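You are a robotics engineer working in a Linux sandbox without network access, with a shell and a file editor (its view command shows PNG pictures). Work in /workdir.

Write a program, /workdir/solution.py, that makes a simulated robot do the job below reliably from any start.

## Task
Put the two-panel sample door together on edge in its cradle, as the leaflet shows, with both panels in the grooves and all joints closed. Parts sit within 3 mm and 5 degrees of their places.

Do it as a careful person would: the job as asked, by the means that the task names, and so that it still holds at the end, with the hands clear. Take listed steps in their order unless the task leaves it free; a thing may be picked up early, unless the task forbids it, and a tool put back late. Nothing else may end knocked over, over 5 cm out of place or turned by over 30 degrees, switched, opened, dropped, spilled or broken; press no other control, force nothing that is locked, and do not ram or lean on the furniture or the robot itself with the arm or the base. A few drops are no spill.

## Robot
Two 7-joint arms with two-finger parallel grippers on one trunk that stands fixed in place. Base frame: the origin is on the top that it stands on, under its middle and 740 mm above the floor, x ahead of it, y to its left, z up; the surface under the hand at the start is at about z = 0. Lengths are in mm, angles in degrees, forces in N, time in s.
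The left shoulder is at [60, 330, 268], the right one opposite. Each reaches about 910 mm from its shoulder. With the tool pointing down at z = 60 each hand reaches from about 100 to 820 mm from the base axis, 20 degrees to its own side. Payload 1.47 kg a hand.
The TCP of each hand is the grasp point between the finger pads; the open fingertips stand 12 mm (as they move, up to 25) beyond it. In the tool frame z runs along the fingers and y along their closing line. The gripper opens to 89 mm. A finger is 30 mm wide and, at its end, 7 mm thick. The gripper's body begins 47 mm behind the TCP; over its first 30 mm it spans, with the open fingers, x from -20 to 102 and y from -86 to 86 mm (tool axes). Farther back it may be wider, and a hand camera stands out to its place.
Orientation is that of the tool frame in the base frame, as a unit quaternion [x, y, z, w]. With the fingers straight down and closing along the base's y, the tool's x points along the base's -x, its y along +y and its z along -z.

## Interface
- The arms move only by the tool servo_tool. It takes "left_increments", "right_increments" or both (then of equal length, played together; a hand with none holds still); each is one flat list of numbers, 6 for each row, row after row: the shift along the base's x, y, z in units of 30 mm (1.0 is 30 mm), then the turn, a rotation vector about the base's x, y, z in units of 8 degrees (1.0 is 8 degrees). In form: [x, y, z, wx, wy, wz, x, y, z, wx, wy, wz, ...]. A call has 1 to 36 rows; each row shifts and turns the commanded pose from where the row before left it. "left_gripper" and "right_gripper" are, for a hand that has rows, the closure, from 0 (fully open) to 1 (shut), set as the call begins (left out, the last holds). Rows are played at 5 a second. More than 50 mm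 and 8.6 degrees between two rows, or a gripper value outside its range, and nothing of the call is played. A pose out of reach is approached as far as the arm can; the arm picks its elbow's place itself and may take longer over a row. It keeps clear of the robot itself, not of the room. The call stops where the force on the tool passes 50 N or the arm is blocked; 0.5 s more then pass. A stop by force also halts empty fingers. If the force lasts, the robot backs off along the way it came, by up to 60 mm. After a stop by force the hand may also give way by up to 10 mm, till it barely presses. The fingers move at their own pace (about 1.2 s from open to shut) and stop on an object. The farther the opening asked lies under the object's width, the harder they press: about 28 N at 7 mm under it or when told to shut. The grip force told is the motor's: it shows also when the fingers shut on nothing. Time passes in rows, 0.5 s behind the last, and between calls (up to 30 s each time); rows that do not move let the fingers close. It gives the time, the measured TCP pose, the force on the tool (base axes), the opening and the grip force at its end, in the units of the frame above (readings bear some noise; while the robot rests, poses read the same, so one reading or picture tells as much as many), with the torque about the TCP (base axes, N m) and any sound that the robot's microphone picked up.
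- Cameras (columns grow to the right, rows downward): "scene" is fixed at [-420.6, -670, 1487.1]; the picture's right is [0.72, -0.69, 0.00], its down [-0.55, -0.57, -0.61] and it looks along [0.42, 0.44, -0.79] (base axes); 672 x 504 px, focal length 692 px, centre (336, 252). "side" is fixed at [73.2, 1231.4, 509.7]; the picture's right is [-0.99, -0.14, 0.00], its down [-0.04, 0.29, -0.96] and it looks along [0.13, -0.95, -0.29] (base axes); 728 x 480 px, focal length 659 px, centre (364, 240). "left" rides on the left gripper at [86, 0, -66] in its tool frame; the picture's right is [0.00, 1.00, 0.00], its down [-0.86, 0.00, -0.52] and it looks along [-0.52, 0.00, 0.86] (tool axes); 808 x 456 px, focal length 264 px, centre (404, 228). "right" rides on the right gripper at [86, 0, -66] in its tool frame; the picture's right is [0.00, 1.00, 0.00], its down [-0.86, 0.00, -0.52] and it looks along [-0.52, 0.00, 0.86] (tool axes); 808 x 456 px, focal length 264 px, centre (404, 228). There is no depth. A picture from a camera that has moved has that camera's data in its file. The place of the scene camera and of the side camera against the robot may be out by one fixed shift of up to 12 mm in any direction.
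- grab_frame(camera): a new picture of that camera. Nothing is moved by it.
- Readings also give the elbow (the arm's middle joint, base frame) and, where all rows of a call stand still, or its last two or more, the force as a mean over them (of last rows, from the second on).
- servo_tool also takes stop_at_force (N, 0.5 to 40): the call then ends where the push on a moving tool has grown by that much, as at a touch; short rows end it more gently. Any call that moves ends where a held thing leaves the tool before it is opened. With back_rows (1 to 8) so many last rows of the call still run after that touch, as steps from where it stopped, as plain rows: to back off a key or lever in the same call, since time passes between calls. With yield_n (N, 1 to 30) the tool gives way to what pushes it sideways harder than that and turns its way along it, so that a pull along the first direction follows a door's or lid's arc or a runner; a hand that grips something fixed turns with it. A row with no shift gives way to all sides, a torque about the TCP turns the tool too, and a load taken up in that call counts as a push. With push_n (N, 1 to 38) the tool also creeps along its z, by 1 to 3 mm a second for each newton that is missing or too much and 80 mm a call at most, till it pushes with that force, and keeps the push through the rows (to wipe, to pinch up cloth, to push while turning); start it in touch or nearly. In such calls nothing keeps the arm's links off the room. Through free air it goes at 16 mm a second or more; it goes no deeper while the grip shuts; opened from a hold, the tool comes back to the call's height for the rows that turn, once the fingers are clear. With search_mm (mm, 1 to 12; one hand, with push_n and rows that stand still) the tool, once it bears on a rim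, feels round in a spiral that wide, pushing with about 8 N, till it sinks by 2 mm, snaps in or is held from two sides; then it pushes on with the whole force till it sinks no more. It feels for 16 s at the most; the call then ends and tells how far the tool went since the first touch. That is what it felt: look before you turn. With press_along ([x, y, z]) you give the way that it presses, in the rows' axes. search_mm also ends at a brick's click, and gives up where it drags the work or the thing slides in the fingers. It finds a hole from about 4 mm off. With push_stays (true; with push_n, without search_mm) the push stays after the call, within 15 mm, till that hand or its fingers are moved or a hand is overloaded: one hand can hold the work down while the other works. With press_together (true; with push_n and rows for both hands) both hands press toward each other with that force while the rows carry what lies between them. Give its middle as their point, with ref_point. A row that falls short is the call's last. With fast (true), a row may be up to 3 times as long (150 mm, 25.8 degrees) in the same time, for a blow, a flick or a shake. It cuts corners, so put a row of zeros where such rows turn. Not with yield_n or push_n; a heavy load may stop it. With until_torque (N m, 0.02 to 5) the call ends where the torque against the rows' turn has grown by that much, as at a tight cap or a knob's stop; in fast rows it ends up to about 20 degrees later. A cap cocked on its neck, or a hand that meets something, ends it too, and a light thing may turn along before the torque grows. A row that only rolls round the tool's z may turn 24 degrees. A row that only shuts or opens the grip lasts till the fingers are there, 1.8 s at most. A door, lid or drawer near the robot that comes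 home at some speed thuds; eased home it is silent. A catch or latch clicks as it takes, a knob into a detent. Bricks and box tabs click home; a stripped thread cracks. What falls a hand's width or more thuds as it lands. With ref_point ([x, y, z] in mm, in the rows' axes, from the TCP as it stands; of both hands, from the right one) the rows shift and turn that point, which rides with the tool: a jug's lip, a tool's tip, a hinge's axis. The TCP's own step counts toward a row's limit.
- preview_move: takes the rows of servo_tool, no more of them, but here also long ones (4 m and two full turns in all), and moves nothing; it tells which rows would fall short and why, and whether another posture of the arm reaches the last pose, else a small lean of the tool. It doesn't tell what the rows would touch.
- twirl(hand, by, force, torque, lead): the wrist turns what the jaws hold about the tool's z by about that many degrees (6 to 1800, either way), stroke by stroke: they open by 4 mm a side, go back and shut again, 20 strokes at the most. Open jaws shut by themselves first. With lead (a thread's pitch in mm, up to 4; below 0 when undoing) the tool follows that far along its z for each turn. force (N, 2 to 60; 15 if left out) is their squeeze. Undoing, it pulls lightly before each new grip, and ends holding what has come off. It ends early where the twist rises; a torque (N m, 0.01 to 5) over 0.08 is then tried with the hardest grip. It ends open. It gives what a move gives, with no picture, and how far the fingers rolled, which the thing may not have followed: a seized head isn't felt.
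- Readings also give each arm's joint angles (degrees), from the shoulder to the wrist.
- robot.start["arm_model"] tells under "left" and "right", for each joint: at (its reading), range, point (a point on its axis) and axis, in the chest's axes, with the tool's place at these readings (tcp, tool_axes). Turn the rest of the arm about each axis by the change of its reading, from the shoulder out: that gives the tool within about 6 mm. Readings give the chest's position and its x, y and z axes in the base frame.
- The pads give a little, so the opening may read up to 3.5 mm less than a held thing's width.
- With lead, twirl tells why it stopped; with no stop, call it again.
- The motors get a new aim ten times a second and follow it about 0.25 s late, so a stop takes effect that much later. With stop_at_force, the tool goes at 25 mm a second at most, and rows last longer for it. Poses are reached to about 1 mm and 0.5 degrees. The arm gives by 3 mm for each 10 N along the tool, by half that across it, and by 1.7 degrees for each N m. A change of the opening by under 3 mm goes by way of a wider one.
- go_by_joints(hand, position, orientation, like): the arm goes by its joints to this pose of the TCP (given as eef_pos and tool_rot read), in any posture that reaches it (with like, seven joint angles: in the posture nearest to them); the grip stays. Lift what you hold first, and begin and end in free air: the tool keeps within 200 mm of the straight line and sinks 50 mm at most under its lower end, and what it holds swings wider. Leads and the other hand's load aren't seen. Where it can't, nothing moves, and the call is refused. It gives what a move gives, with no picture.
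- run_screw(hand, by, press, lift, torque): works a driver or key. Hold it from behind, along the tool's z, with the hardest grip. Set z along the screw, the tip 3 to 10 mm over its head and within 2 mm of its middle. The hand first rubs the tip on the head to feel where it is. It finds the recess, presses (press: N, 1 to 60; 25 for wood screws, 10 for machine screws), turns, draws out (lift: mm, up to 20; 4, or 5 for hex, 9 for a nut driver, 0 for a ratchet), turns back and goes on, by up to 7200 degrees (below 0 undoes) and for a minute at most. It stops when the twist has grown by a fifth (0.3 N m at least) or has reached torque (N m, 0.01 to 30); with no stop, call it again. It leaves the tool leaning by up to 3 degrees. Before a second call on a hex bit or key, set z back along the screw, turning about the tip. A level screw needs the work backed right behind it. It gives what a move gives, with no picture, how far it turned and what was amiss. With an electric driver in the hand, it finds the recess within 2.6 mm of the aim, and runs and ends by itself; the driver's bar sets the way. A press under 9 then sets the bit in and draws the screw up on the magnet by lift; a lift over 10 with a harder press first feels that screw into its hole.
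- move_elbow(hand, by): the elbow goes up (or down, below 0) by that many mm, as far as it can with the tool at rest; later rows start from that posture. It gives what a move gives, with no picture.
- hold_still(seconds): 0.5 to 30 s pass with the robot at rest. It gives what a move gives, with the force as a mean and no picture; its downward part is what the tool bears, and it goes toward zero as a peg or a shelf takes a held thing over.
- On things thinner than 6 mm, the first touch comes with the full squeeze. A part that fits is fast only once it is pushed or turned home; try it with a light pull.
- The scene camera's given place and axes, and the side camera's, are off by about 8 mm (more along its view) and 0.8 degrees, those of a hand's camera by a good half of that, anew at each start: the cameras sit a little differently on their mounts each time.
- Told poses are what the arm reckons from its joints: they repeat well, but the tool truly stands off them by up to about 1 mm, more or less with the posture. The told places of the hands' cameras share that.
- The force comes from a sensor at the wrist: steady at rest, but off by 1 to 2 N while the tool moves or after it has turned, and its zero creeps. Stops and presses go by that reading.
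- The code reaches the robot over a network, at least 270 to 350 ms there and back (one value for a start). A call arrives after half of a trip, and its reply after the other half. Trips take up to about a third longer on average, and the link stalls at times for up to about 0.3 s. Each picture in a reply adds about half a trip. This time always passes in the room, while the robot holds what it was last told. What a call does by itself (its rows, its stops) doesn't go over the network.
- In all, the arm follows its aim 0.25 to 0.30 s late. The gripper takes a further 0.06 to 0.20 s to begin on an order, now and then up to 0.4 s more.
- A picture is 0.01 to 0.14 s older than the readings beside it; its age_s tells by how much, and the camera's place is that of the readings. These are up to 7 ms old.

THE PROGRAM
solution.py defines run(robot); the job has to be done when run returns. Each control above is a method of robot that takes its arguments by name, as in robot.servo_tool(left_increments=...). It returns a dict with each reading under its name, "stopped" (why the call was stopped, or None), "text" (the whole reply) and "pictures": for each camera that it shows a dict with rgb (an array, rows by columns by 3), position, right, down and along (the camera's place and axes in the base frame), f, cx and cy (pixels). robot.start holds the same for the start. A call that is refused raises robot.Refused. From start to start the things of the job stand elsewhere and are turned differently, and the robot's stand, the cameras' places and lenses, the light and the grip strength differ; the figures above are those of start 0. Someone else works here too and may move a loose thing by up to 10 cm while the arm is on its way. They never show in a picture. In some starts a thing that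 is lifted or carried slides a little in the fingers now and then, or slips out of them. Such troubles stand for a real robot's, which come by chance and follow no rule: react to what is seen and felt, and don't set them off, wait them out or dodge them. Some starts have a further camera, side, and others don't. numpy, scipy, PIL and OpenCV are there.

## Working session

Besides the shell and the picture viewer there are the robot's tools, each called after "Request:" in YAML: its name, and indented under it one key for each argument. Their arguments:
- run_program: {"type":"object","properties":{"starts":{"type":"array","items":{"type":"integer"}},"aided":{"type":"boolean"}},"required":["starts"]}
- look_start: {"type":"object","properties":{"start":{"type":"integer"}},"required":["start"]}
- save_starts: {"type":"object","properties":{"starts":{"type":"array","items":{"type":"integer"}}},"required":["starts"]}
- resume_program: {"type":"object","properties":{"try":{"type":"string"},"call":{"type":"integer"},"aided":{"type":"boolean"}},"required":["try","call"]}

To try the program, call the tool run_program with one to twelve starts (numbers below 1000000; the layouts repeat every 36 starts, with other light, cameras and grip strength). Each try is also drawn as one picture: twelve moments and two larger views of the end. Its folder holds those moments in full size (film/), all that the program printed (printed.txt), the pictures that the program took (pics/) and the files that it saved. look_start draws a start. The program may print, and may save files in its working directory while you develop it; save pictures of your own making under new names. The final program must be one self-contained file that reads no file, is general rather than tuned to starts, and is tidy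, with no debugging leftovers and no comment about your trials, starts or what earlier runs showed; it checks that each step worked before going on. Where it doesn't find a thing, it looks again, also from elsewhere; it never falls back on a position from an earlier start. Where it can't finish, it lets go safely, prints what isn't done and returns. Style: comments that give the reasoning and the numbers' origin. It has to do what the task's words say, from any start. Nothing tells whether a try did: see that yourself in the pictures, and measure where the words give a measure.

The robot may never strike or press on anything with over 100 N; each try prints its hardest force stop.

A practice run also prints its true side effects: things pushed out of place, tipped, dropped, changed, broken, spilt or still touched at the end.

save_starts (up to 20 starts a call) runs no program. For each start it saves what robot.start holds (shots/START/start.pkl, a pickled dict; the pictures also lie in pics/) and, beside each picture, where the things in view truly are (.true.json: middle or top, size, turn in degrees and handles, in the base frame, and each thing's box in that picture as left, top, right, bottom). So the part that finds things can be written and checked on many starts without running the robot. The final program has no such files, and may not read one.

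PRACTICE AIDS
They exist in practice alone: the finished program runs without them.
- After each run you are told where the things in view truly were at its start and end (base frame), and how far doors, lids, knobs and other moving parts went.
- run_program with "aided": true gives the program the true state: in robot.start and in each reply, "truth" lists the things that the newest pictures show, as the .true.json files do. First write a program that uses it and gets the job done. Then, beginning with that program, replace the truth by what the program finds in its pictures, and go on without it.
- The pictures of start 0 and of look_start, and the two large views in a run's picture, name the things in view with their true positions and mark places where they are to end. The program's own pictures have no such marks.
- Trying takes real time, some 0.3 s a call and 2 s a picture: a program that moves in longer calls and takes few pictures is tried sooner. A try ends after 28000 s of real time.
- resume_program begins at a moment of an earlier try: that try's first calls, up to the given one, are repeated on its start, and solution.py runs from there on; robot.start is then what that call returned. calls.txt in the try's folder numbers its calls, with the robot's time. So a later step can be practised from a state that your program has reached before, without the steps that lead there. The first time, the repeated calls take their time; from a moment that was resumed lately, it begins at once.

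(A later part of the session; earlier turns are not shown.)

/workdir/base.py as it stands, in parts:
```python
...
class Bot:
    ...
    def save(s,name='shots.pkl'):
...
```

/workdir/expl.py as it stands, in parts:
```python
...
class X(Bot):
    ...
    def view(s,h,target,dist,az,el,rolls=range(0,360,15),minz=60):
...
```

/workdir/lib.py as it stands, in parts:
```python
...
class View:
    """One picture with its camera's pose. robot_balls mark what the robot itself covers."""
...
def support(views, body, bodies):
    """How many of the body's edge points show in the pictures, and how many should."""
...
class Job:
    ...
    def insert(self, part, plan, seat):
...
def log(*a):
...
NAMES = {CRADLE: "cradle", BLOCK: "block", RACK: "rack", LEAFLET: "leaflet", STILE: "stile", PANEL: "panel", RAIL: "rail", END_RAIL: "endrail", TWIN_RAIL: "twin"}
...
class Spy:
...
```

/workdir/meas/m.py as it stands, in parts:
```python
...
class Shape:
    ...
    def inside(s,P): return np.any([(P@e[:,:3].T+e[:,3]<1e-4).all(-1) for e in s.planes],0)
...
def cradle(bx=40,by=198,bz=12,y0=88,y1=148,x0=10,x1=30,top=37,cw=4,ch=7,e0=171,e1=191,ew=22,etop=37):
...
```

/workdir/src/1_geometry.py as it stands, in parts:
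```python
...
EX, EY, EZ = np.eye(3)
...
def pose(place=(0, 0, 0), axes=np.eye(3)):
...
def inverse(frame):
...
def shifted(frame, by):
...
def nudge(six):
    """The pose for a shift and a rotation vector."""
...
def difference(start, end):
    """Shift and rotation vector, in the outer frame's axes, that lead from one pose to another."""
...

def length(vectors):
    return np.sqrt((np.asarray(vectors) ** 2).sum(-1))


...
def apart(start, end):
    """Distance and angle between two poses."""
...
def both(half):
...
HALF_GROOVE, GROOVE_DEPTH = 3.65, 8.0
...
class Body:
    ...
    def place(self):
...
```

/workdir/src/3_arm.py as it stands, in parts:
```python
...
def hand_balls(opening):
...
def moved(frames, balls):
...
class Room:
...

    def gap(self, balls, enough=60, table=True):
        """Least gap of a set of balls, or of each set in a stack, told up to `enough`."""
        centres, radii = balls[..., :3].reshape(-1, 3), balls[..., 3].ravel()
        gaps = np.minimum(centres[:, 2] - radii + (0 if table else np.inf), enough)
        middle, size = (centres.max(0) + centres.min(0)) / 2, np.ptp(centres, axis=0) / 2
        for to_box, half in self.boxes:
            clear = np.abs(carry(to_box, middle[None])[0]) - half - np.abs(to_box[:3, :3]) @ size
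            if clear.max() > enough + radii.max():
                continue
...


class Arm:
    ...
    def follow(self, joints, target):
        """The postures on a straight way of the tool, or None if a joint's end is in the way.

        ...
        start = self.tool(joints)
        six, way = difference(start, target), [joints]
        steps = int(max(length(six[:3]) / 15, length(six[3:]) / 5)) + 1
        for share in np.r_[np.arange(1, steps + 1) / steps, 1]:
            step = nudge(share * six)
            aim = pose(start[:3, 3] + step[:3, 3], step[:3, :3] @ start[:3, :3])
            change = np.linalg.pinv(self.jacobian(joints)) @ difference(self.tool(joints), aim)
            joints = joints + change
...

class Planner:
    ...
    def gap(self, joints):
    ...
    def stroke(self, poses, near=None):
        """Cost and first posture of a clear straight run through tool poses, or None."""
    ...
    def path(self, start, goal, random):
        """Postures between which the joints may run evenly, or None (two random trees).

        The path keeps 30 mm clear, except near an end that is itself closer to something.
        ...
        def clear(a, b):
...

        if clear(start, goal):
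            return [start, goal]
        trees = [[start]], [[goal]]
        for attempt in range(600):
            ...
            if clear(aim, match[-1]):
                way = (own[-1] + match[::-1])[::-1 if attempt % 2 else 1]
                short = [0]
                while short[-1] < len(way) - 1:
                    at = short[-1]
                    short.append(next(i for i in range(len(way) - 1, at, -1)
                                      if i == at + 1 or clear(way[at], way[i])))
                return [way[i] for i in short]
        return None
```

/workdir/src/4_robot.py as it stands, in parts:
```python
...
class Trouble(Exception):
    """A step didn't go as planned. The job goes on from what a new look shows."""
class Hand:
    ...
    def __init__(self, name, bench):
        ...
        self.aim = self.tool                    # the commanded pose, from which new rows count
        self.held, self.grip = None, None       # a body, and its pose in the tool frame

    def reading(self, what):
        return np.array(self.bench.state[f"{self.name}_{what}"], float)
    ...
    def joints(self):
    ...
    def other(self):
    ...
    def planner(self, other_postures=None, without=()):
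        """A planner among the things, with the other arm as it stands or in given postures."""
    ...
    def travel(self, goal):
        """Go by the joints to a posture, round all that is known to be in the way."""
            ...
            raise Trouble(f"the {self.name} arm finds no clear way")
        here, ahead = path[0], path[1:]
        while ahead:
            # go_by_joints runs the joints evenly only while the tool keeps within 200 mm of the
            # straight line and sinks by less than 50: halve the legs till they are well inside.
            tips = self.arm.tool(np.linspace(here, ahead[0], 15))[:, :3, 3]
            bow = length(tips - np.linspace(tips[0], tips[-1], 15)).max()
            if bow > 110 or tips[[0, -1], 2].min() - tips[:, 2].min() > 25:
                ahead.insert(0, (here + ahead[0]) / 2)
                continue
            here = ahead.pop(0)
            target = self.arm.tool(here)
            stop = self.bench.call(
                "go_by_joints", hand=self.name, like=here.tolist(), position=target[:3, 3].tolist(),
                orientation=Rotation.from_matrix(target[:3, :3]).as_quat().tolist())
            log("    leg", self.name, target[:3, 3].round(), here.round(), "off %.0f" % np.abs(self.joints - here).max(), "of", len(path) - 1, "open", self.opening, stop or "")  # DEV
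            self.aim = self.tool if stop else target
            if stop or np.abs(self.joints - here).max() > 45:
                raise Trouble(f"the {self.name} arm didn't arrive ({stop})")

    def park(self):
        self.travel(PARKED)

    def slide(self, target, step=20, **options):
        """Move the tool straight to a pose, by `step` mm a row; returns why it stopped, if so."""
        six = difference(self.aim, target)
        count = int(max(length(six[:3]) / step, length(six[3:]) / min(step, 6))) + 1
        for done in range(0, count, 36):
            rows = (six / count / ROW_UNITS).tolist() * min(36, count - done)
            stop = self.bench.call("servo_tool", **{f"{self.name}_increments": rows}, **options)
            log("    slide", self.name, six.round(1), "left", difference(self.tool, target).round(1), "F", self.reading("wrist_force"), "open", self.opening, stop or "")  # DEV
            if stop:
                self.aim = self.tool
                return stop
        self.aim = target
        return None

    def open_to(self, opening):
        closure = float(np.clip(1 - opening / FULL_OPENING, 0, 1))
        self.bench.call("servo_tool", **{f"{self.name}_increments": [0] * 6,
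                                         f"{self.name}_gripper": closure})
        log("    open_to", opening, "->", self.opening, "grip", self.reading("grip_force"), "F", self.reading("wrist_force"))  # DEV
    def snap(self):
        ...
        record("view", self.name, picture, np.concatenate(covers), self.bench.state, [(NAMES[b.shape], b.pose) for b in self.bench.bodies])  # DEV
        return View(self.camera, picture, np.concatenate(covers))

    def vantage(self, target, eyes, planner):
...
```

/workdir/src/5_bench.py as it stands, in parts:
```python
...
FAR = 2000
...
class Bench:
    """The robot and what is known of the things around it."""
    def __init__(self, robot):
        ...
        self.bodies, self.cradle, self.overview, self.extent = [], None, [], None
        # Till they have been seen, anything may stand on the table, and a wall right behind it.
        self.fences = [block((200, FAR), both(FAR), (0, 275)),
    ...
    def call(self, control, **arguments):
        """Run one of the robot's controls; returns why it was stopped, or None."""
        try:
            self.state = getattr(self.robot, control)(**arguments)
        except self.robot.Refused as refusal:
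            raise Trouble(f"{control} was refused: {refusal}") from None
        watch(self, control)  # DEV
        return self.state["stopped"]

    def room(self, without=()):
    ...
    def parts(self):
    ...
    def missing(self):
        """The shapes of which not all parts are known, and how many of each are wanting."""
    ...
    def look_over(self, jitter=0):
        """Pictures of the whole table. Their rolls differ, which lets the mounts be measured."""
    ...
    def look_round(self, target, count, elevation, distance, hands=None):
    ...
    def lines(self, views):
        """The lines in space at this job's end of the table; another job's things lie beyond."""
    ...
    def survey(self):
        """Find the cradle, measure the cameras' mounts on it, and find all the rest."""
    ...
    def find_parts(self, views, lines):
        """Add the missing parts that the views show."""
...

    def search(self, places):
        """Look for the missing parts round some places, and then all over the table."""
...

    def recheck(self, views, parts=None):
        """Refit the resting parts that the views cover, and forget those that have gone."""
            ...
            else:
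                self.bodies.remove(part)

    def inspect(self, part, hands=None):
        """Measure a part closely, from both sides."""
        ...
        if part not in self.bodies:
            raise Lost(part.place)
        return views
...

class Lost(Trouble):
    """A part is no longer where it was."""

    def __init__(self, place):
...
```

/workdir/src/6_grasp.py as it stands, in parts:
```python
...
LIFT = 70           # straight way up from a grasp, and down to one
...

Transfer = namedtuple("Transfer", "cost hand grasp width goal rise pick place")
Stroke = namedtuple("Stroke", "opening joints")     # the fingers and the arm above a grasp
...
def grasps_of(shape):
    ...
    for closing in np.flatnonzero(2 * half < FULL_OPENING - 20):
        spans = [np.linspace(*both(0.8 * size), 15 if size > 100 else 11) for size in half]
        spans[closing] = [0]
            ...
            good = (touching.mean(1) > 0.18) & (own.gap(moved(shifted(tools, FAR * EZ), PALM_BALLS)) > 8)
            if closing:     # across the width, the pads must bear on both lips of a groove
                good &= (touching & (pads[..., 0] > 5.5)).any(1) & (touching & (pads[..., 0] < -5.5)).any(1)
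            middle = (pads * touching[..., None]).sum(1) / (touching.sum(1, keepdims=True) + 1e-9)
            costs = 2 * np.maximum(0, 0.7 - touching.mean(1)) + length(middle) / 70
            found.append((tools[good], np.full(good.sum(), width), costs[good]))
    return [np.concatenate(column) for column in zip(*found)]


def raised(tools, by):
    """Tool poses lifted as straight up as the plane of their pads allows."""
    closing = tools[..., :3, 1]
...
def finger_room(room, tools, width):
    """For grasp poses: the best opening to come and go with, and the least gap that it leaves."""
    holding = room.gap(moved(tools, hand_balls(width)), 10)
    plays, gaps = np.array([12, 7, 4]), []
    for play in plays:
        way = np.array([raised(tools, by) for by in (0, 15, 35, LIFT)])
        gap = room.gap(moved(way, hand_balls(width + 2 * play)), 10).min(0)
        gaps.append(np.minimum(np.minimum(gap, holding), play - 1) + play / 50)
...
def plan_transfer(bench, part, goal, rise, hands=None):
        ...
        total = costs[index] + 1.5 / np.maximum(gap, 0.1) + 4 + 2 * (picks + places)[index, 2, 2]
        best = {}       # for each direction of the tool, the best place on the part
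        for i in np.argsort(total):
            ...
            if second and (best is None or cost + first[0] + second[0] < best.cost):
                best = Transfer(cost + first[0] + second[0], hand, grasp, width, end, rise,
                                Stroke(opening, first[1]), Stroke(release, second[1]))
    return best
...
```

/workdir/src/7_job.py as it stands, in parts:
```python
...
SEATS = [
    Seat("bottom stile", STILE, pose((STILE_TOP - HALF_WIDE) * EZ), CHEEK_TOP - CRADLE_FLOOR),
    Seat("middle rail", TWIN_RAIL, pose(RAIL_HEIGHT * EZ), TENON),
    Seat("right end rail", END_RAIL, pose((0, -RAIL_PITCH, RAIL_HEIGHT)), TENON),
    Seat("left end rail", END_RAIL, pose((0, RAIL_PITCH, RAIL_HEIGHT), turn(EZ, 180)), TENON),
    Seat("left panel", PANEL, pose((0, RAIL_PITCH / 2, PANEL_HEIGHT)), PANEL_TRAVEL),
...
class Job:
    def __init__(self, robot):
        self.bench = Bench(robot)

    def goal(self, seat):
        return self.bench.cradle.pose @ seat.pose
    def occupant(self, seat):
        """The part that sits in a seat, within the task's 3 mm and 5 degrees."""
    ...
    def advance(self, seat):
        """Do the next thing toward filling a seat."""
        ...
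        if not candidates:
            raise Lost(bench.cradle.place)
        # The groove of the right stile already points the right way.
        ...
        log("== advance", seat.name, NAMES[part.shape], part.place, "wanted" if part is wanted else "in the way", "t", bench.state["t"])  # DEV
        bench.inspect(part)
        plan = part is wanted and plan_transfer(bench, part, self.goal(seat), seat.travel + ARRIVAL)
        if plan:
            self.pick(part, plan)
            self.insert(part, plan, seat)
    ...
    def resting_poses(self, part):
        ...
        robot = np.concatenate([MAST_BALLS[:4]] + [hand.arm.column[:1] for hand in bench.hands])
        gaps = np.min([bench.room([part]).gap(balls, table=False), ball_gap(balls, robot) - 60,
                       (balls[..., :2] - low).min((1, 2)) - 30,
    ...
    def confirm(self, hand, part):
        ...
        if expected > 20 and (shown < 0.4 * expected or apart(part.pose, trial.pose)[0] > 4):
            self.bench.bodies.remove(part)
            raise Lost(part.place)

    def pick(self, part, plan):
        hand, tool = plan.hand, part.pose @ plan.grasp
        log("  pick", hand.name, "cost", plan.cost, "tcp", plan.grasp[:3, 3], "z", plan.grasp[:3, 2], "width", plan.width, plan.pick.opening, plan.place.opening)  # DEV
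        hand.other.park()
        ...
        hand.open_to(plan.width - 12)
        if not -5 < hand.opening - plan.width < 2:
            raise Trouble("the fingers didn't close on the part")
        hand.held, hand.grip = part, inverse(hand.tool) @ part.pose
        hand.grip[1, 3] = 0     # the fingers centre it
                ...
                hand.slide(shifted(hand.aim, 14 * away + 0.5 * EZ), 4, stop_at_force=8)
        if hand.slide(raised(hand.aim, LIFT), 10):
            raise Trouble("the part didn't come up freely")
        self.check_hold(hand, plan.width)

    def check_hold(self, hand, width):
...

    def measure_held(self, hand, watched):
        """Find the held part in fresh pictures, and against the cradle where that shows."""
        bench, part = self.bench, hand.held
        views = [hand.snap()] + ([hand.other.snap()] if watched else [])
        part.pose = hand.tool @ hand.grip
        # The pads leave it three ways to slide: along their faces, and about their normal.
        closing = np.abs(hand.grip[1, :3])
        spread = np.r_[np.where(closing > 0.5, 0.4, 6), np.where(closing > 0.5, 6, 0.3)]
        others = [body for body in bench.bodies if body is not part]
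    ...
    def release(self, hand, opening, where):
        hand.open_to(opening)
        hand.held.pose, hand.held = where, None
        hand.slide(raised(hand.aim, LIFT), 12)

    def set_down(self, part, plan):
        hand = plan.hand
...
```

```bash
cd /workdir && tail -n 60 runs/010_start3/log.txt | head -38 | cut -c1-240; ls runs/010_start3/pics | tail -12; tail -8 runs/010_start3/calls.txt | cut -c1-400; tail -2 runs/010_start1/calls.txt | cut -c1-500;  tail -2 runs/010_start5/calls.txt | cut -c1-500
```

```text
[c106 p27 t225 u32] leg right [258. 17. 374.] [ 17. -19. 41. 107. -0. 87. -19.] off 1 of 2 open 88.70
[c107 p27 t227 u32] leg right [ 407. -369. 414.] [-29. -24. 21. 109. -0. 94. -10.] off 2 of 2 open 88.70
[c108 p27 t230 u32] leg right [ 137. -619. 437.] [-75. -30. 0. 110. 0. 100. 0.] off 3 of 2 open 88.70
[c109 p27 t234 u32] leg left [393. 564. 101.] [-59. 13. 10. 126. 29. 64. 116.] off 2 of 1 open 88.70
[c112 p28 t241 u33] leg left [429. 494. 114.] [-26. 9. 11. 126. -19. 63. -52.] off 1 of 1 open 88.70
[c114 p29 t242 u33] recheck rail 2 [399.98 505.67 10.02] (array([-0.04, -0.05, 0.06, 0. , -0.01, -0. ]), np.float64(0.86))
[c114 p29 t242 u33] grooves (array([161., 121., 10.]), array([ 2. , -0.41])) (array([211., 305., 10.]), array([0.32, 1.48])) (array([400., 506., 10.]), array([2., 2.]))
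[c114 p29 t242 u33] == advance bottom stile stile [474.44 148.22 22.67] wanted t 242.70
[c115 p29 t245 u33] leg left [537. 138. 152.] [ 9. 34. 14. 83. -2. 89. -24.] off 0 of 1 open 88.70
[c118 p30 t250 u34] leg left [393. 502. 268.] [-32. 0. 6. 109. -1. 94. -24.] off 5 of 2 open 88.70
[c119 p30 t252 u34] leg left [137. 619. 437.] [-75. -30. 0. 110. 0. 100. 0.] off 3 of 2 open 88.70
[c120 p30 t255 u34] leg right [ 465. -464. 511.] [-74. -33. 49. 98. -5. 80. -15.] off 3 of 2 open 88.70
[c121 p30 t258 u34] leg right [583. -7. 407.] [-77. -35. 100. 87. -10. 60. -32.] off 1 of 2 open 88.70
[c122 p30 t260 u34] leg right [412. 159. 153.] [-79. -32. 133. 104. -0. 44. -72.] off 2 of 2 open 88.70
[c124 p31 t261 u34] recheck stile 2 [474.44 148.22 22.67] (array([-0.3 , 0. , -0.25, -0.03, -0.11, -0.02]), np.float64(0.89))
[c124 p31 t261 u37] pick left cost 0.46 tcp [ 0. 0. 14.2] z [ 0. -0. -1.] width 19.00 43.00 43.00
[c125 p31 t269 u37] leg right [ 486. -293. 439.] [-60. -29. 54. 100. 7. 86. -9.] off 3 of 2 open 88.70
[c126 p31 t272 u37] leg right [ 137. -619. 437.] [-75. -30. 0. 110. 0. 100. 0.] off 2 of 2 open 88.70
[c127 p31 t274 u37] open_to 43.00 -> 42.40 grip 0.0 F [0.7 0.4 0.2]
[c128 p31 t277 u37] leg left [438. 507. 282.] [-22. -12. -3. 121. -0. 71. 43.] off 0 of 1 open 42.40
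[c129 p31 t280 u37] leg left [474. 148. 107.] [ 29. 7. -5. 131. 1. 42. 85.] off 2 of 1 open 42.40
[c131 p32 t281 u37] confirm 384 413 [ 0.43 -0.1 0.09 0.01 -0.02 -0.04]
[c132 p32 t285 u37] slide left [ 0.4 -0.2 -70. 0. -0. 0. ] left [-0.3 -0.8 0.1 -0. -0. 0. ] F [0. 0.2 0.1] open 42.40
[c134 p33 t287 u37] confirm 207 278 [ 0.4 -0.23 0.03 0.01 0.02 -0. ]
[c135 p33 t290 u37] open_to 7.00 -> 18.80 grip 28.0 F [-0.4 0. 0.4]
[c136 p33 t292 u37] slide left [-0.4 0.2 70. 0. 0. 0. ] left [ 0.9 -0.4 0. -0.2 -0. 0. ] F [ 0.2 -0.1 -1.5] open 18.80
[c137 p33 t294 u38] leg left [438. 149. 293.] [ 39. -3. -6. 109. -13. 85. 102.] off 7 of 3 open 18.80
[c138 p33 t297 u38] leg left [ 301. -141. 261.] [ 39. -7. 24. 128. -4. 32. 12.] off 3 of 3 open 18.80
[c139 p33 t299 u38] leg left [325. 20. 118.] [ 46. -2. 3. 139. 0. 43. -41.] off 8 of 3 open 18.80
[c140 p33 t304 u40] leg right [ 407. -458. 381.] [-34. -7. 11. 98. 4. 104. -6.] off 0 of 2 open 88.70
[c141 p33 t307 u40] leg right [ 424. -110. 308.] [ 4. 16. 23. 85. 8. 109. -13.] off 1 of 2 open 88.70
[c142 p33 t309 u40] leg right [430. 46. 174.] [ 26. 46. 21. 63. 4. 105. 28.] off 0 of 2 open 88.70
[c142 p33 t309 u40] watcher 3.88 [209.56 54. 124.64]
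[c143 p33 t311 u40] slide left [ -0. -0.8 -32.8 0. -0. -0. ] left [ 0. -0.3 0.4 -0.1 -0. -0.2] F [ 0. 0.1 -1.3] open 18.80
[c147 p35 t314 u40] held 2 moved [ 0.22 1.36 -2.77 0.38 -0.08 -0.03] share 0.84 left [0.14 0.33 0.13 0.06 0.21 0.06] [ 0.11 -0.24 0.19 0.03 0. -0.01] [-0.14 0.05 -0.52 -0.02 -0.03 0.05]
[c148 p35 t316 u40] slide left [-0.2 -1.3 2.8 -0.4 0.1 0. ] left [-0.2 -0.6 0.2 0.1 -0. -0.1] F [ 0.1 0.1 -1.4] open 18.80
[c149 p35 t321 u40] text {} t: 321.0 left_eef_pos: [325.4, 18.4, 51.5] left_tool_rot: [-0.707, 0.707, -0.002, -0.003] left_wrist_force: [0.0, -0.3, 0.9] left_torque: [0.38, -0.03, -0.02] left_opening: 18.8 left_grip_force: 27.9 left_joint a
[c149 p35 t321 u40] slide left [ 0. 0. -40. 0. 0. 0.] left [-0.5 -0. -3.9 0.1 -0. 0. ] F [ 0. -0.3 0.9] open 18.80 stopped in row 17 (left hand): the force on the tool changed by as much as was asked; the commanded pose now lies on the row'
186_left.json
186_left.png
188_right.json
188_right.png
195_left.json
195_left.png
198_left.json
198_left.png
202_left.json
202_left.png
206_left.json
206_left.png
167 355.0 s hold_still
168 355.4 s grab_frame
169 359.3 s servo_tool
170 360.6 s hold_still
171 361.0 s grab_frame
172 363.1 s servo_tool
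173 365.4 s servo_tool
174 366.4 s go_by_joints
104 221.9 s servo_tool
105 223.8 s go_by_joints
74 155.7 s grab_frame
75 160.6 s go_by_joints
```

```bash
cd /workdir && cat mont.py; ls runs/010_start3/film; python3 -c "
from PIL import Image
a=Image.open('runs/010_start3/pics/202_left.png');b=Image.open('runs/010_start3/pics/206_left.png')
c=Image.new('RGB',(808,912));c.paste(a,(0,0));c.paste(b,(0,456));c.save('v/a.png')"
```

```text
import sys
from PIL import Image
def mont(files,out,cols=2,scale=1.0,rot=False):
    ims=[f if isinstance(f,Image.Image) else (Image.open(f) if isinstance(f,str) else Image.fromarray(f)) for f in files]
    ims=[i.convert('RGB') for i in ims]
    if rot: ims=[i.rotate(180) for i in ims]
    if scale!=1: ims=[i.resize((int(i.width*scale),int(i.height*scale)),Image.BICUBIC) for i in ims]
    w=max(i.width for i in ims); h=max(i.height for i in ims)
    W=Image.new('RGB',(w*min(cols,len(ims)),h*((len(ims)+cols-1)//cols)))
    for k,i in enumerate(ims): W.paste(i,(w*(k%cols),h*(k//cols)))
    W.save(out)
if __name__=='__main__':
    mont(sys.argv[4:],sys.argv[1],int(sys.argv[2]),float(sys.argv[3]))
00_0s.png
01_16s.png
02_43s.png
03_63s.png
04_101s.png
05_122s.png
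06_155s.png
07_183s.png
08_215s.png
09_256s.png
10_321s.png
11_367s.png
```

View /workdir/v/a.png

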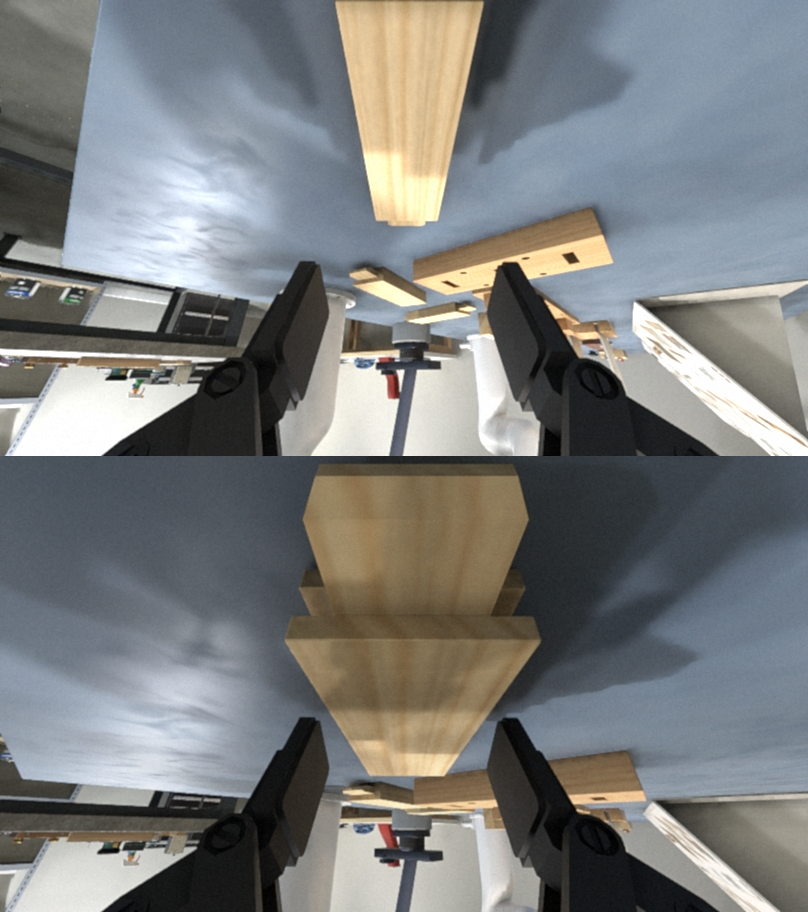

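```bash
cd /workdir && cat > solution.py <<'E'
import numpy as np
from scipy.spatial.transform import Rotation as R
def run(robot):
    f=open('log.txt','w')
    S={}
    def go(tag,d,n=1,**k):
        six=np.array(d,float)/n/np.array([30,30,30,8,8,8])
        r=robot.servo_tool(left_increments=six.tolist()*n,**k); S['r']=r
        print(tag,r['left_eef_pos'],r['left_wrist_force'],r['left_torque'],r['left_opening'],r['left_grip_force'],(r['stopped'] or '')[:60],file=f,flush=True)
        return r
    Z=[0]*6
    print(list(robot.start),file=f)
    r=go('pre',Z,1,left_gripper=1-53/89)
    ax=R.from_quat(r['left_tool_rot']).as_matrix()
    go('touch',[0,0,-9,0,0,0],12,stop_at_force=3)
    go('rest',Z,3)
    go('back',[0,0,1.5,0,0,0],1)
    go('close',Z,1,left_gripper=1-33/89)
    go('rest',Z,3)
    go('lift',[0,0,70,0,0,0],8)
    robot.grab_frame(camera='left')
    go('lift',[0,0,100,0,0,0],8)
    for s in (1,):
        w=ax[:,1]*90*np.sign((R.from_rotvec(ax[:,1]*.1).apply(ax[:,2])-ax[:,2])[2])*-1
        go('turn',[0,0,0,*w],15)
        go('rest',Z,3)
        robot.grab_frame(camera='left')
        go('shake',[0,100,0,0,0,0],2); go('shake',[0,-100,0,0,0,0],2)
        robot.grab_frame(camera='left')
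        go('turn',[0,0,0,*-w],15)
    go('down',[0,0,-160,0,0,0],12)
    go('down',[0,0,-14,0,0,0],12,stop_at_force=3)
    go('open',Z,1,left_gripper=1-53/89)
    go('up',[0,0,30,0,0,0],3)
    go('tilt45',[0,0,0,*(-w/6)],4)
    go('down',[0,0,-20,0,0,0],3)
    go('touch',[0,0,-15,0,0,0],20,stop_at_force=3)
    go('rest',Z,3)
    go('back',[0,0,1.5,0,0,0],1)
    go('close',Z,1,left_gripper=1-33/89)
    go('lift',[0,0,170,0,0,0],16)
    robot.grab_frame(camera='left')
    go('turn',[0,0,0,*w],15)
    go('shake',[0,100,0,0,0,0],2); go('shake',[0,-100,0,0,0,0],2)
    robot.grab_frame(camera='left')
    go('turn',[0,0,0,*-w],15)
    go('down',[0,0,-160,0,0,0],12)
    go('down',[0,0,-14,0,0,0],12,stop_at_force=3)
    go('open',Z,1,left_gripper=1-53/89)
    go('up',[0,0,40,0,0,0],3)
    go('tilt0',[0,0,0,*(w/2)],8)
    go('down',[0,0,-35,0,0,0],3)
    go('touch',[0,0,-18,0,0,0],24,stop_at_force=3)
    go('rest',Z,3)
    go('up',[0,0,40,0,0,0],3)
E
```

```text
(no output)
```

Request:
resume_program:
  try: "010_start3"
  call: 171
  aided: true

```text
start 3: the program ran to its end; ended at 446 s after 42 calls; force stops 1, the hardest at 65 N; side effects: none; picture: runs/011_start3/film.png
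truly, at the start (base frame, mm): grooved door stile middle [474.0, 148.0, 23.0], turned -118.0 degrees; grooved door stile middle [195.0, -136.0, 23.0], turned -98.0 degrees; door end rail middle [161.0, 120.0, 10.0], turned -82.0 degrees; twin-grooved door rail middle [400.0, 505.0, 10.0], turned -40.0 degrees; door end rail middle [210.0, 305.0, 10.0], turned 168.0 degrees; small primed panel middle [320.0, -300.0, 78.0], turned -90.0 degrees; small primed panel middle [390.0, -300.0, 78.0], turned -90.0 degrees; leaflet middle [556.0, -238.0, 133.0], turned -93.0 degrees
truly, at the end (base frame, mm): grooved door stile middle [325.0, 20.0, 35.0], turned 90.0 degrees; grooved door stile middle [195.0, -136.0, 23.0], turned -98.0 degrees; door end rail middle [161.0, 120.0, 10.0], turned -82.0 degrees; twin-grooved door rail middle [395.0, 508.0, 10.0], turned -30.0 degrees; door end rail middle [210.0, 305.0, 10.0], turned 168.0 degrees; small primed panel middle [320.0, -300.0, 78.0], turned -90.0 degrees; small primed panel middle [390.0, -300.0, 78.0], turned -90.0 degrees; thick washer middle [240.0, -745.0, 24.0], turned -90.0 degrees
```

```bash
cd /workdir; cat runs/011_start3/log.txt | cut -c1-330; python3 mont.py v/a.png 2 0.7 $(ls runs/011_start3/pics/*_left.png | tail -5)
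```

```text
['stopped', 'text', 't', 'left_eef_pos', 'left_tool_rot', 'left_wrist_force', 'left_torque', 'left_opening', 'left_grip_force', 'left_joint angles', 'left_elbow', 'right_eef_pos', 'right_tool_rot', 'right_wrist_force', 'right_torque', 'right_opening', 'right_grip_force', 'right_joint angles', 'right_elbow', 'chest position', 'ch
pre [400.8, 506.3, 32.2] [-0.1, 0.1, -0.1] [-0.02, 0.0, 0.02] 53.2 0.0 
touch [400.6, 506.5, 27.2] [-0.3, 0.1, 1.1] [0.0, -0.04, 0.0] 53.2 0.1 stopped in row 9 (left hand): the force on the tool changed 
rest [400.6, 506.5, 27.3] [-0.2, 0.2, 0.8] [0.0, -0.02, 0.0] 53.2 0.0 
back [400.7, 506.3, 28.0] [-0.1, 0.1, 0.2] [0.0, -0.02, 0.0] 53.2 0.1 
close [400.8, 506.3, 28.1] [0.4, -0.3, 0.7] [-0.01, 0.0, -0.02] 44.8 28.1 
rest [400.8, 506.4, 28.1] [0.3, -0.2, 0.7] [0.0, -0.02, -0.01] 44.8 28.2 
lift [400.9, 506.2, 99.6] [0.0, 0.1, 0.1] [-0.01, 0.01, -0.01] 40.1 1.2 
lift [400.6, 506.0, 99.2] [0.5, 0.3, 0.4] [-0.03, 0.05, -0.02] 33.2 0.0 stopped in row 1 (left hand): the held thing left the tool; 
turn [401.1, 506.0, 99.3] [0.1, 0.2, -0.1] [0.0, 0.0, -0.02] 33.2 0.0 
rest [401.1, 506.0, 99.1] [0.1, 0.4, -0.2] [-0.02, -0.02, -0.04] 33.2 0.1 
shake [400.7, 605.9, 99.1] [-0.1, 0.6, 0.0] [-0.04, -0.02, -0.05] 33.2 0.1 
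shake [400.5, 505.9, 98.8] [0.0, 0.6, -0.4] [-0.02, -0.02, -0.04] 33.2 0.0 
turn [400.4, 506.0, 98.8] [0.2, 0.2, 0.3] [-0.01, 0.01, -0.02] 33.2 0.0 
down [401.5, 505.7, 48.2] [0.3, -0.1, 3.6] [-0.01, -0.06, -0.01] 23.9 0.0 stopped in row 7 (left hand): the force on the tool passed i
down [399.9, 504.9, 47.7] [-0.2, -0.2, 0.4] [0.06, -0.03, 0.0] 32.9 0.0 stopped in row 3 (left hand): the force on the tool changed 
open [399.9, 504.9, 47.7] [-0.1, -0.1, 0.2] [0.04, -0.02, 0.01] 52.8 0.1 
up [399.7, 505.1, 77.5] [-0.2, -0.4, 0.3] [0.07, -0.03, -0.01] 52.8 0.1 
tilt45 [399.8, 505.3, 77.5] [-0.1, -0.1, 0.0] [0.03, 0.0, 0.0] 52.8 0.0 
down [399.5, 505.2, 58.0] [0.0, -0.1, 0.2] [0.02, -0.01, -0.01] 52.8 0.0 
touch [400.2, 505.1, 45.0] [0.0, -0.3, 1.3] [0.03, 0.03, 0.0] 52.8 0.6 stopped in row 19 (left hand): the force on the tool changed
rest [400.2, 505.1, 45.1] [-0.2, -0.2, 1.1] [0.04, 0.01, 0.01] 52.8 0.2 
back [400.5, 505.1, 46.0] [-0.1, 0.0, -0.1] [0.0, 0.0, 0.01] 52.8 0.0 
close [400.6, 505.4, 47.0] [1.0, -0.4, 2.3] [0.0, 0.0, 0.01] 32.9 0.6 
lift [400.0, 505.2, 216.6] [-0.1, 0.2, -0.1] [-0.01, 0.0, 0.03] 32.9 0.2 
turn [400.1, 505.5, 215.8] [0.0, 0.3, -0.4] [0.01, -0.02, -0.02] 32.9 0.0 
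shake [399.9, 605.6, 216.6] [0.2, 0.6, -0.2] [-0.01, 0.0, -0.02] 32.9 0.0 
shake [399.8, 505.7, 216.2] [-0.2, 0.5, -0.2] [-0.02, -0.03, -0.05] 32.9 0.2 
turn [400.3, 506.2, 216.4] [-0.2, 0.2, -0.1] [-0.01, -0.02, 0.04] 32.9 0.0 
down [400.0, 505.6, 56.6] [0.0, -0.1, -0.3] [0.0, 0.01, 0.01] 32.9 0.1 
down [400.0, 506.0, 47.1] [0.0, 0.0, 0.8] [-0.02, 0.01, -0.01] 32.9 0.0 stopped in row 11 (left hand): the force on the tool changed
open [400.0, 506.0, 47.1] [0.0, 0.2, 0.0] [-0.02, 0.01, 0.02] 52.8 0.0 
up [400.3, 505.1, 87.6] [0.0, 0.0, 0.0] [0.01, 0.01, -0.01] 52.8 0.1 
tilt0 [399.9, 504.9, 87.0] [0.1, 0.5, 0.0] [-0.06, 0.02, -0.01] 52.8 0.1 
down [400.1, 504.7, 51.8] [0.1, 0.4, -0.1] [-0.06, 0.02, -0.01] 52.8 0.1 
touch [400.2, 505.1, 41.0] [-0.3, -0.3, 0.5] [0.03, -0.01, 0.01] 52.8 0.1 stopped in row 16 (left hand): the force on the tool changed
rest [400.2, 505.1, 41.0] [-0.2, 0.0, 0.3] [0.02, 0.01, 0.01] 52.8 0.0 
up [400.2, 505.0, 81.0] [0.1, -0.1, 0.0] [0.02, 0.03, 0.0] 52.8 0.0 
```

View /workdir/v/a.png

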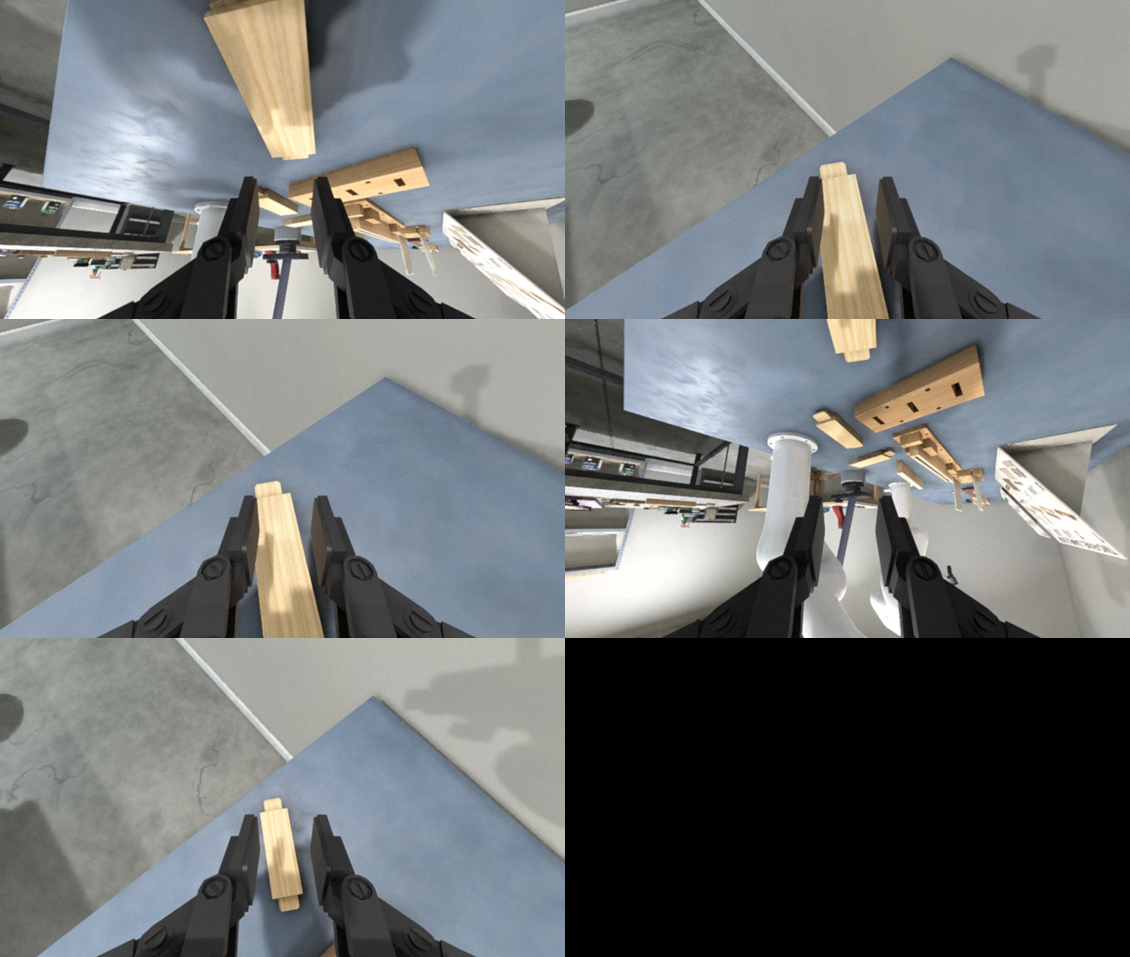

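```bash
cd /workdir && python3 - <<'E'
import re
def sub(f,a,b,n=1):
    s=open(f).read(); assert s.count(a)>=1,(f,a); open(f,'w').write(s.replace(a,b,n))
# --- paths: try going over the top first
sub('src/3_arm.py','''        if clear(start, goal):
            return [start, goal]
        trees''','''        def shortened(way):
            kept = [0]
            while kept[-1] < len(way) - 1:
                at = kept[-1]
                kept.append(next(i for i in range(len(way) - 1, at, -1)
                                 if i == at + 1 or clear(way[at], way[i])))
            return [way[i] for i in kept]

        if clear(start, goal):
            return [start, goal]
        tools = self.arm.tool(ends)
        for height in tools[:, 2, 3].max() + np.array([1, 40, 90, 150, 220]):
            rises = [self.arm.follow(end, shifted(tool, (height - tool[2, 3]) * EZ))
                     for end, tool in zip(ends, tools)]
            way = [start, *(rise[-1] for rise in rises if rise is not None), goal]
            if all(map(clear, way, way[1:])):
                return shortened(way)
        trees''')
sub('src/3_arm.py','''                way = (own[-1] + match[::-1])[::-1 if attempt % 2 else 1]
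                short = [0]
                while short[-1] < len(way) - 1:
                    at = short[-1]
                    short.append(next(i for i in range(len(way) - 1, at, -1)
                                      if i == at + 1 or clear(way[at], way[i])))
                return [way[i] for i in short]
''','''                return shortened((own[-1] + match[::-1])[::-1 if attempt % 2 else 1])
''')
sub('src/3_arm.py','''        """Postures between which the joints may run evenly, or None (two random trees).
''','''        """Postures between which the joints may run evenly, or None: straight if that is
        clear, else over the top, else by two random trees.
''')
# --- travel with fallback
s=open('src/4_robot.py').read()
a=s.index('        here, ahead = path[0], path[1:]'); b=s.index('    def park(self)')
s=s[:a]+'''        here, ahead = path[0], path[1:]
        while ahead:
            if self.leg(here, ahead[0]):
                here = ahead.pop(0)
            else:
                ahead.insert(0, (here + ahead[0]) / 2)

    def leg(self, start, end):
        """Run the joints evenly from one posture to another. Returns False if that is too far
        for one go: go_by_joints won't bow out by 200 mm or sink by 50, so stay well inside."""
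        tools = self.arm.tool(np.linspace(start, end, 15))
        tips, target = tools[:, :3, 3], tools[-1]
        bow = length(tips - np.linspace(tips[0], tips[-1], 15)).max()
        if bow > 110 or tips[[0, -1], 2].min() - tips[:, 2].min() > 25:
            return False
        try:
            stop = self.bench.call(
                "go_by_joints", hand=self.name, like=end.tolist(), position=tips[-1].tolist(),
                orientation=Rotation.from_matrix(target[:3, :3]).as_quat().tolist())
            self.aim = self.tool if stop else target
        except self.bench.robot.Refused:
            log("    REFUSED", self.name, self.joints.round(1).tolist(), end.round(1).tolist(), self.other.joints.round(1).tolist(), self.opening, bool(self.held))  # DEV
            if np.abs(end - start).max() > 15:
                return False
            stop = self.slide(target)       # so short a leg is nearly straight
        log("    leg", self.name, target[:3, 3].round(), end.round(), "off %.0f" % np.abs(self.joints - end).max(), "open", self.opening, stop or "")  # DEV
        self.check_hold()
        if stop or np.abs(self.joints - end).max() > 45:
            raise Trouble(f"the {self.name} arm didn't arrive")
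        return True

    def gripping(self):
        """Whether the fingers still press on what they took. The pads give by up to 3.5 mm."""
        return self.reading("grip_force") > 5 and self.opening > max(self.width - 5, 1.5)

    def check_hold(self):
        if self.held and not self.gripping():
            raise Trouble("a part has slipped out of the fingers")

'''+s[b:]
s=s.replace('''        self.held, self.grip = None, None       # a body, and its pose in the tool frame
''','''        self.held, self.grip = None, None       # a body, and its pose in the tool frame
        self.width = 0                          # of that body, between the pads
''')
s=s.replace('''            if stop:
                self.aim = self.tool
                return stop
        self.aim = target
        return None
''','''            if stop:
                break
        self.aim = self.tool if stop else target
        self.check_hold()
        return stop
''')
open('src/4_robot.py','w').write(s)
sub('src/5_bench.py','''        try:
            self.state = getattr(self.robot, control)(**arguments)
        except self.robot.Refused as refusal:
            raise Trouble(f"{control} was refused: {refusal}") from None
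''','''        self.state = getattr(self.robot, control)(**arguments)
''')
E
grep -n "stopped in row" runs/010_start3/log.txt | cut -c100-500
```

```text
.3 0.9] open 18.80 stopped in row 17 (left hand): the force on the tool changed by as much as was asked; the commanded pose now lies on the row's line, as far along as the tool got
```

```bash
cd /workdir && cat > ed.py <<'E'
def sub(f,a,b,n=1):
    f='/workdir/src/'+f if not f.startswith('/') else f
    s=open(f).read(); assert s.count(a)>=1,(f,a); open(f,'w').write(s.replace(a,b,n))
def span(f,a,b,new):
    """replace from the start of a up to the start of b (None: the end)"""
    f='/workdir/src/'+f
    s=open(f).read(); i=s.index(a); j=len(s) if b is None else s.index(b,i+1); open(f,'w').write(s[:i]+new+s[j:])
E
python3 - <<'E'
from ed import *
sub('1_geometry.py','''def length(vectors):''','''def between(start, end, share):
    """The pose at that share of the straight way from one pose to another."""
    step = nudge(share * difference(start, end))
    return pose(start[:3, 3] + step[:3, 3], step[:3, :3] @ start[:3, :3])


def length(vectors):''')
sub('3_arm.py','''        six, way = difference(start, target), [joints]
        steps = int(max(length(six[:3]) / 15, length(six[3:]) / 5)) + 1
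        for share in np.r_[np.arange(1, steps + 1) / steps, 1]:
            step = nudge(share * six)
            aim = pose(start[:3, 3] + step[:3, 3], step[:3, :3] @ start[:3, :3])
''','''        steps, way = int(max(np.divide(apart(start, target), (15, 5)))) + 1, [joints]
        for share in np.r_[np.arange(1, steps + 1) / steps, 1]:
            aim = between(start, target, share)
''')
sub('3_arm.py','''    def gap(self, balls, enough=60, table=True):
        """Least gap of a set of balls, or of each set in a stack, told up to `enough`."""''','''    def gap(self, balls, enough=60, table=0):
        """Least gap of a set of balls, or of each set in a stack, told up to `enough`.

        table: the height at which to reckon with the table's top.
        """''')
sub('3_arm.py','''radii + (0 if table else np.inf), enough)''','''radii - table, enough)''')
sub('7_job.py','table=False','table=-FAR')
sub('4_robot.py','''        self.aim = self.tool if stop else target
        self.check_hold()
        return stop
''','''        if stop and "on the row's line" in stop:
            share = (self.tool - self.aim)[:3, 3] @ six[:3] / (six[:3] @ six[:3] + 0.1)
            self.aim = between(self.aim, target, np.clip(share, 0, 1))
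        else:
            self.aim = self.tool if stop else target
        self.check_hold()
        return stop
''')
sub('4_robot.py','''        return View(self.camera, picture, np.concatenate(covers))
''','''        view = View(self.camera, picture, np.concatenate(covers))
        self.bench.notice(view)
        return view
''')
# ---- grasps: reach over both lips
sub('6_grasp.py','''        spans = [np.linspace(*both(0.8 * size), 15 if size > 100 else 11) for size in half]''',
'''        spans = [np.linspace(*both(0.85 * size), 11 if 20 < size < 100 else 19) for size in half]''')
span('6_grasp.py','''            if closing:     # across''','''            found.append((tools[good]''','''            middle = (pads * touching[..., None]).sum(1) / (touching.sum(1, keepdims=True) + 1e-9)
            costs = 2 * np.maximum(0, 0.7 - touching.mean(1)) + length(middle) / 70
            if closing:
                # Across the width the pads must bear on both lips of a groove, or the part rolls.
                onto_lip = np.minimum(pads[..., 0].max(1), -pads[..., 0].min(1)) - HALF_GROOVE
                good &= onto_lip > 3
                costs += np.maximum(0, 5 - onto_lip) / 3
''')
sub('6_grasp.py','''    holding = room.gap(moved(tools, hand_balls(width)), 10)
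''','''    table = -1      # its height is known better than any part's, and a light touch does no harm
    holding = room.gap(moved(tools, hand_balls(width)), 10, table)
''')
sub('6_grasp.py','''hand_balls(width + 2 * play)), 10).min(0)''','''hand_balls(width + 2 * play)), 10, table).min(0)''')
sub('6_grasp.py','"cost hand grasp width goal rise pick place"','"cost hand part grasp width origin goal pick place"')
sub('6_grasp.py','''Transfer(cost + first[0] + second[0], hand, grasp, width, end, rise,
                                Stroke(opening''','''Transfer(cost + first[0] + second[0], hand, part, grasp, width, part.pose,
                                end, Stroke(opening''')
sub('6_grasp.py','''        best = {}       # for each''','''        total += bench.setbacks * bench.random.random(len(index)) / 2   # try something else
        best = {}       # for each''')
# ---- bench
sub('5_bench.py','''        # Till they have been seen''','''        self.unsure = []        # places where something seems to have changed
        self.setbacks = 0       # steps that have failed in a row
        # Till they have been seen''')
span('5_bench.py','''    def search(self, places):''','''    def recheck(''','''    def notice(self, view):
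        """Note the parts on the table that a picture should show well, and doesn't."""
        for part in self.parts():
            if length(view.eye - part.place) < 500 and part not in [h.held for h in self.hands]:
                shown, expected = support([view], part, self.bodies)
                if expected > 80 and shown < 0.3 * expected:
                    log("  NOTICE", NAMES[part.shape], part.place, round(shown), expected)  # DEV
                    self.unsure.append(part.place)

    def forget(self, part):
        log("  FORGET", NAMES[part.shape], part.place)  # DEV
        self.bodies.remove(part)
        self.unsure.append(part.place)

    def search(self):
        """Look round wherever something seems to have changed, and then, for as long as a part
        is missing, all over the table."""
        visited = np.full((1, 2), FAR)
        for attempt in range(6):
            places = [place[:2] for place in self.unsure if length(visited - place[:2]).min() > 130]
            if places:
                visited = np.r_[visited, places[:1]]
                views = self.look_round(np.r_[places[0], 20], 5, 62, 400)
            elif self.missing() and attempt < len(visited) + 1:
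                views = self.look_over(40)
            else:
                break
            if len(views) > 2:
                self.recheck(views)
                if self.missing():
                    self.find_parts(views, self.lines(views))
            log("searched", places[:1], *[(NAMES[b.shape], b.place.round(1)) for b in self.parts()])  # DEV
        self.unsure = []

''')
sub('5_bench.py','''            else:
                self.bodies.remove(part)
''','''            else:
                self.forget(part)
''')
sub('5_bench.py','''            raise Lost(part.place)''','''            raise Trouble("a part is no longer where it was")''')
span('5_bench.py','''

class Lost(''',None,'')
# ---- job
sub('7_job.py','''        self.bench = Bench(robot)
''','''        self.bench = Bench(robot)
        self.plan = None        # the latest transfer
''')
sub('7_job.py','''            raise Lost(bench.cradle.place)''','''            raise Trouble(f"the {seat.name} is nowhere to be seen")''')
sub('7_job.py','''        bench.inspect(part)
''','''        bench.inspect(part)
        if bench.unsure and not bench.setbacks:
            raise Trouble("something nearby has moved")
''')
sub('7_job.py','''            self.bench.bodies.remove(part)
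            raise Lost(part.place)
''','''            self.bench.forget(part)
            raise Trouble("a part is no longer where it was")
''')
sub('7_job.py','''        hand, tool = plan.hand, part.pose @ plan.grasp
''','''        self.plan, hand, tool = plan, plan.hand, part.pose @ plan.grasp
''')
sub('7_job.py','''        if not -5 < hand.opening - plan.width < 2:
            raise Trouble("the fingers didn't close on the part")
''','''        hand.width = plan.width
        if not hand.gripping() or hand.opening > plan.width + 2:
            raise Trouble("the fingers didn't close on the part")
''')
span('7_job.py','''        if hand.slide(raised(hand.aim, LIFT), 10):''','''    def measure_held''','''        if hand.slide(raised(hand.aim, LIFT), 5, stop_at_force=15):
            raise Trouble("the part didn't come up freely")

''')
sub('7_job.py','''            self.check_hold(hand, plan.width)
''','')
sub('7_job.py','''        self.check_hold(hand, plan.width)
''','')
sub('7_job.py','''        views = [hand.snap()] + ([hand.other.snap()] if watched else [])
        part.pose = hand.tool @ hand.grip
''','''        part.pose = hand.tool @ hand.grip
        views = [hand.snap()] + ([hand.other.snap()] if watched else [])
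        hand.check_hold()
''')
sub('7_job.py','''        hand.open_to(opening)
        hand.held.pose, hand.held = where, None
''','''        hand.held.pose, hand.held = where, None
        hand.open_to(opening)
''')
span('7_job.py','''    def set_down(self, part, plan):''',None,'''    def set_down(self, hand, where, stroke):
        hand.travel(stroke.joints)
        home = where @ inverse(hand.grip)
        if not hand.slide(shifted(home, 25 * EZ), 5, stop_at_force=5):
            hand.slide(shifted(home, -10 * EZ), 2.5, stop_at_force=5)
        self.release(hand, stroke.opening, where)
        self.bench.unsure.append(where[:3, 3])

    def recover(self):
        """Get the hands empty and clear after a step has failed."""
        bench = self.bench
        for hand in bench.hands:
            try:
                if hand.held and hand.gripping():
                    hand.slide(raised(hand.aim, 30), 5, stop_at_force=15)
                    hand.other.park()
                    self.set_down(hand, self.plan.origin, self.plan.pick)
            except Trouble as trouble:
                log("TROUBLE while putting back", trouble)  # DEV
                if hand.held and hand.gripping():       # lay it down right here, by feel
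                    part, hand.held = hand.held, None
                    hand.slide(shifted(hand.aim, -hand.aim[2, 3] * EZ), 4, stop_at_force=4)
                    hand.held = part
            if hand.held:
                hand.held.pose = hand.tool @ hand.grip
                bench.forget(hand.held)
                hand.held = None
            if hand.reading("grip_force") > 5:
                hand.open_to(hand.opening + 12)
            if hand.planner().gap(hand.joints) < 25 or hand.tool[2, 3] < 130:
                bench.unsure.append(hand.tool[:3, 3])
                hand.slide(raised(hand.aim, LIFT), 5, stop_at_force=10)

    def run(self):
        bench = self.bench
        bench.survey()
        for _ in range(30):
            try:
                bench.search()
                seat = next((seat for seat in SEATS if not self.occupant(seat)), None)
                if seat is None:
                    break
                self.advance(seat)
                bench.setbacks = 0
            except Trouble as trouble:
                log("TROUBLE", trouble)  # DEV
                bench.setbacks += 1
                self.recover()
                if bench.setbacks == 4:
                    break
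        for hand in bench.hands:
            hand.park()
        print([seat.name for seat in SEATS if not self.occupant(seat)])


def run(robot):
    robot = Spy(robot)  # DEV
    try:
        Job(robot).run()
    except Trouble as trouble:
        print(trouble)
''')
E
python3 build.py && timeout 560 python3 t5.py 1 3 5 8
```

```text
 1 [-380. -570.  400.  590.] | l2.6 15/15@6 | l3.8 45/45@-5 | l4.5 45/45@-5 | l4.6 45/45@-5 | l1.3 15/15@6 | r1.0 0/0@-19 | l0.9 0/0@0 15s
 3 [-380. -570.  400.  600.] | l0.6 0/0@0 | l3.5 29/60@0 | l5.1 44/45@-5 | l4.9 44/45@-5 | l1.4 15/15@6 | r1.1 0/0@-19 | l0.6 0/0@0 16s
 5 [-380. -570.  400.  600.] | r0.7 0/0@0 | l4.1 44/45@5 | r4.3 45/45@5 | r4.7 45/45@5 | l2.5 29/30@2 | r1.1 0/0@-19 | l0.4 0/0@0 15s
 8 [-380. -570.  400.  600.] | r1.0 14/15@6 | l3.7 44/45@-5 | l4.3 29/60@0 | l4.7 59/30@-9 | l1.6 15/15@6 | l1.4 15/15@6 | l1.2 14/15@-6 16s
```

```bash
cd /workdir && (nohup sh -c 'python3 t2.py > meas/t2.txt 2>&1; python3 t5.py > meas/t5.txt 2>&1' >/dev/null 2>&1 &)
```

```text
(no output)
```

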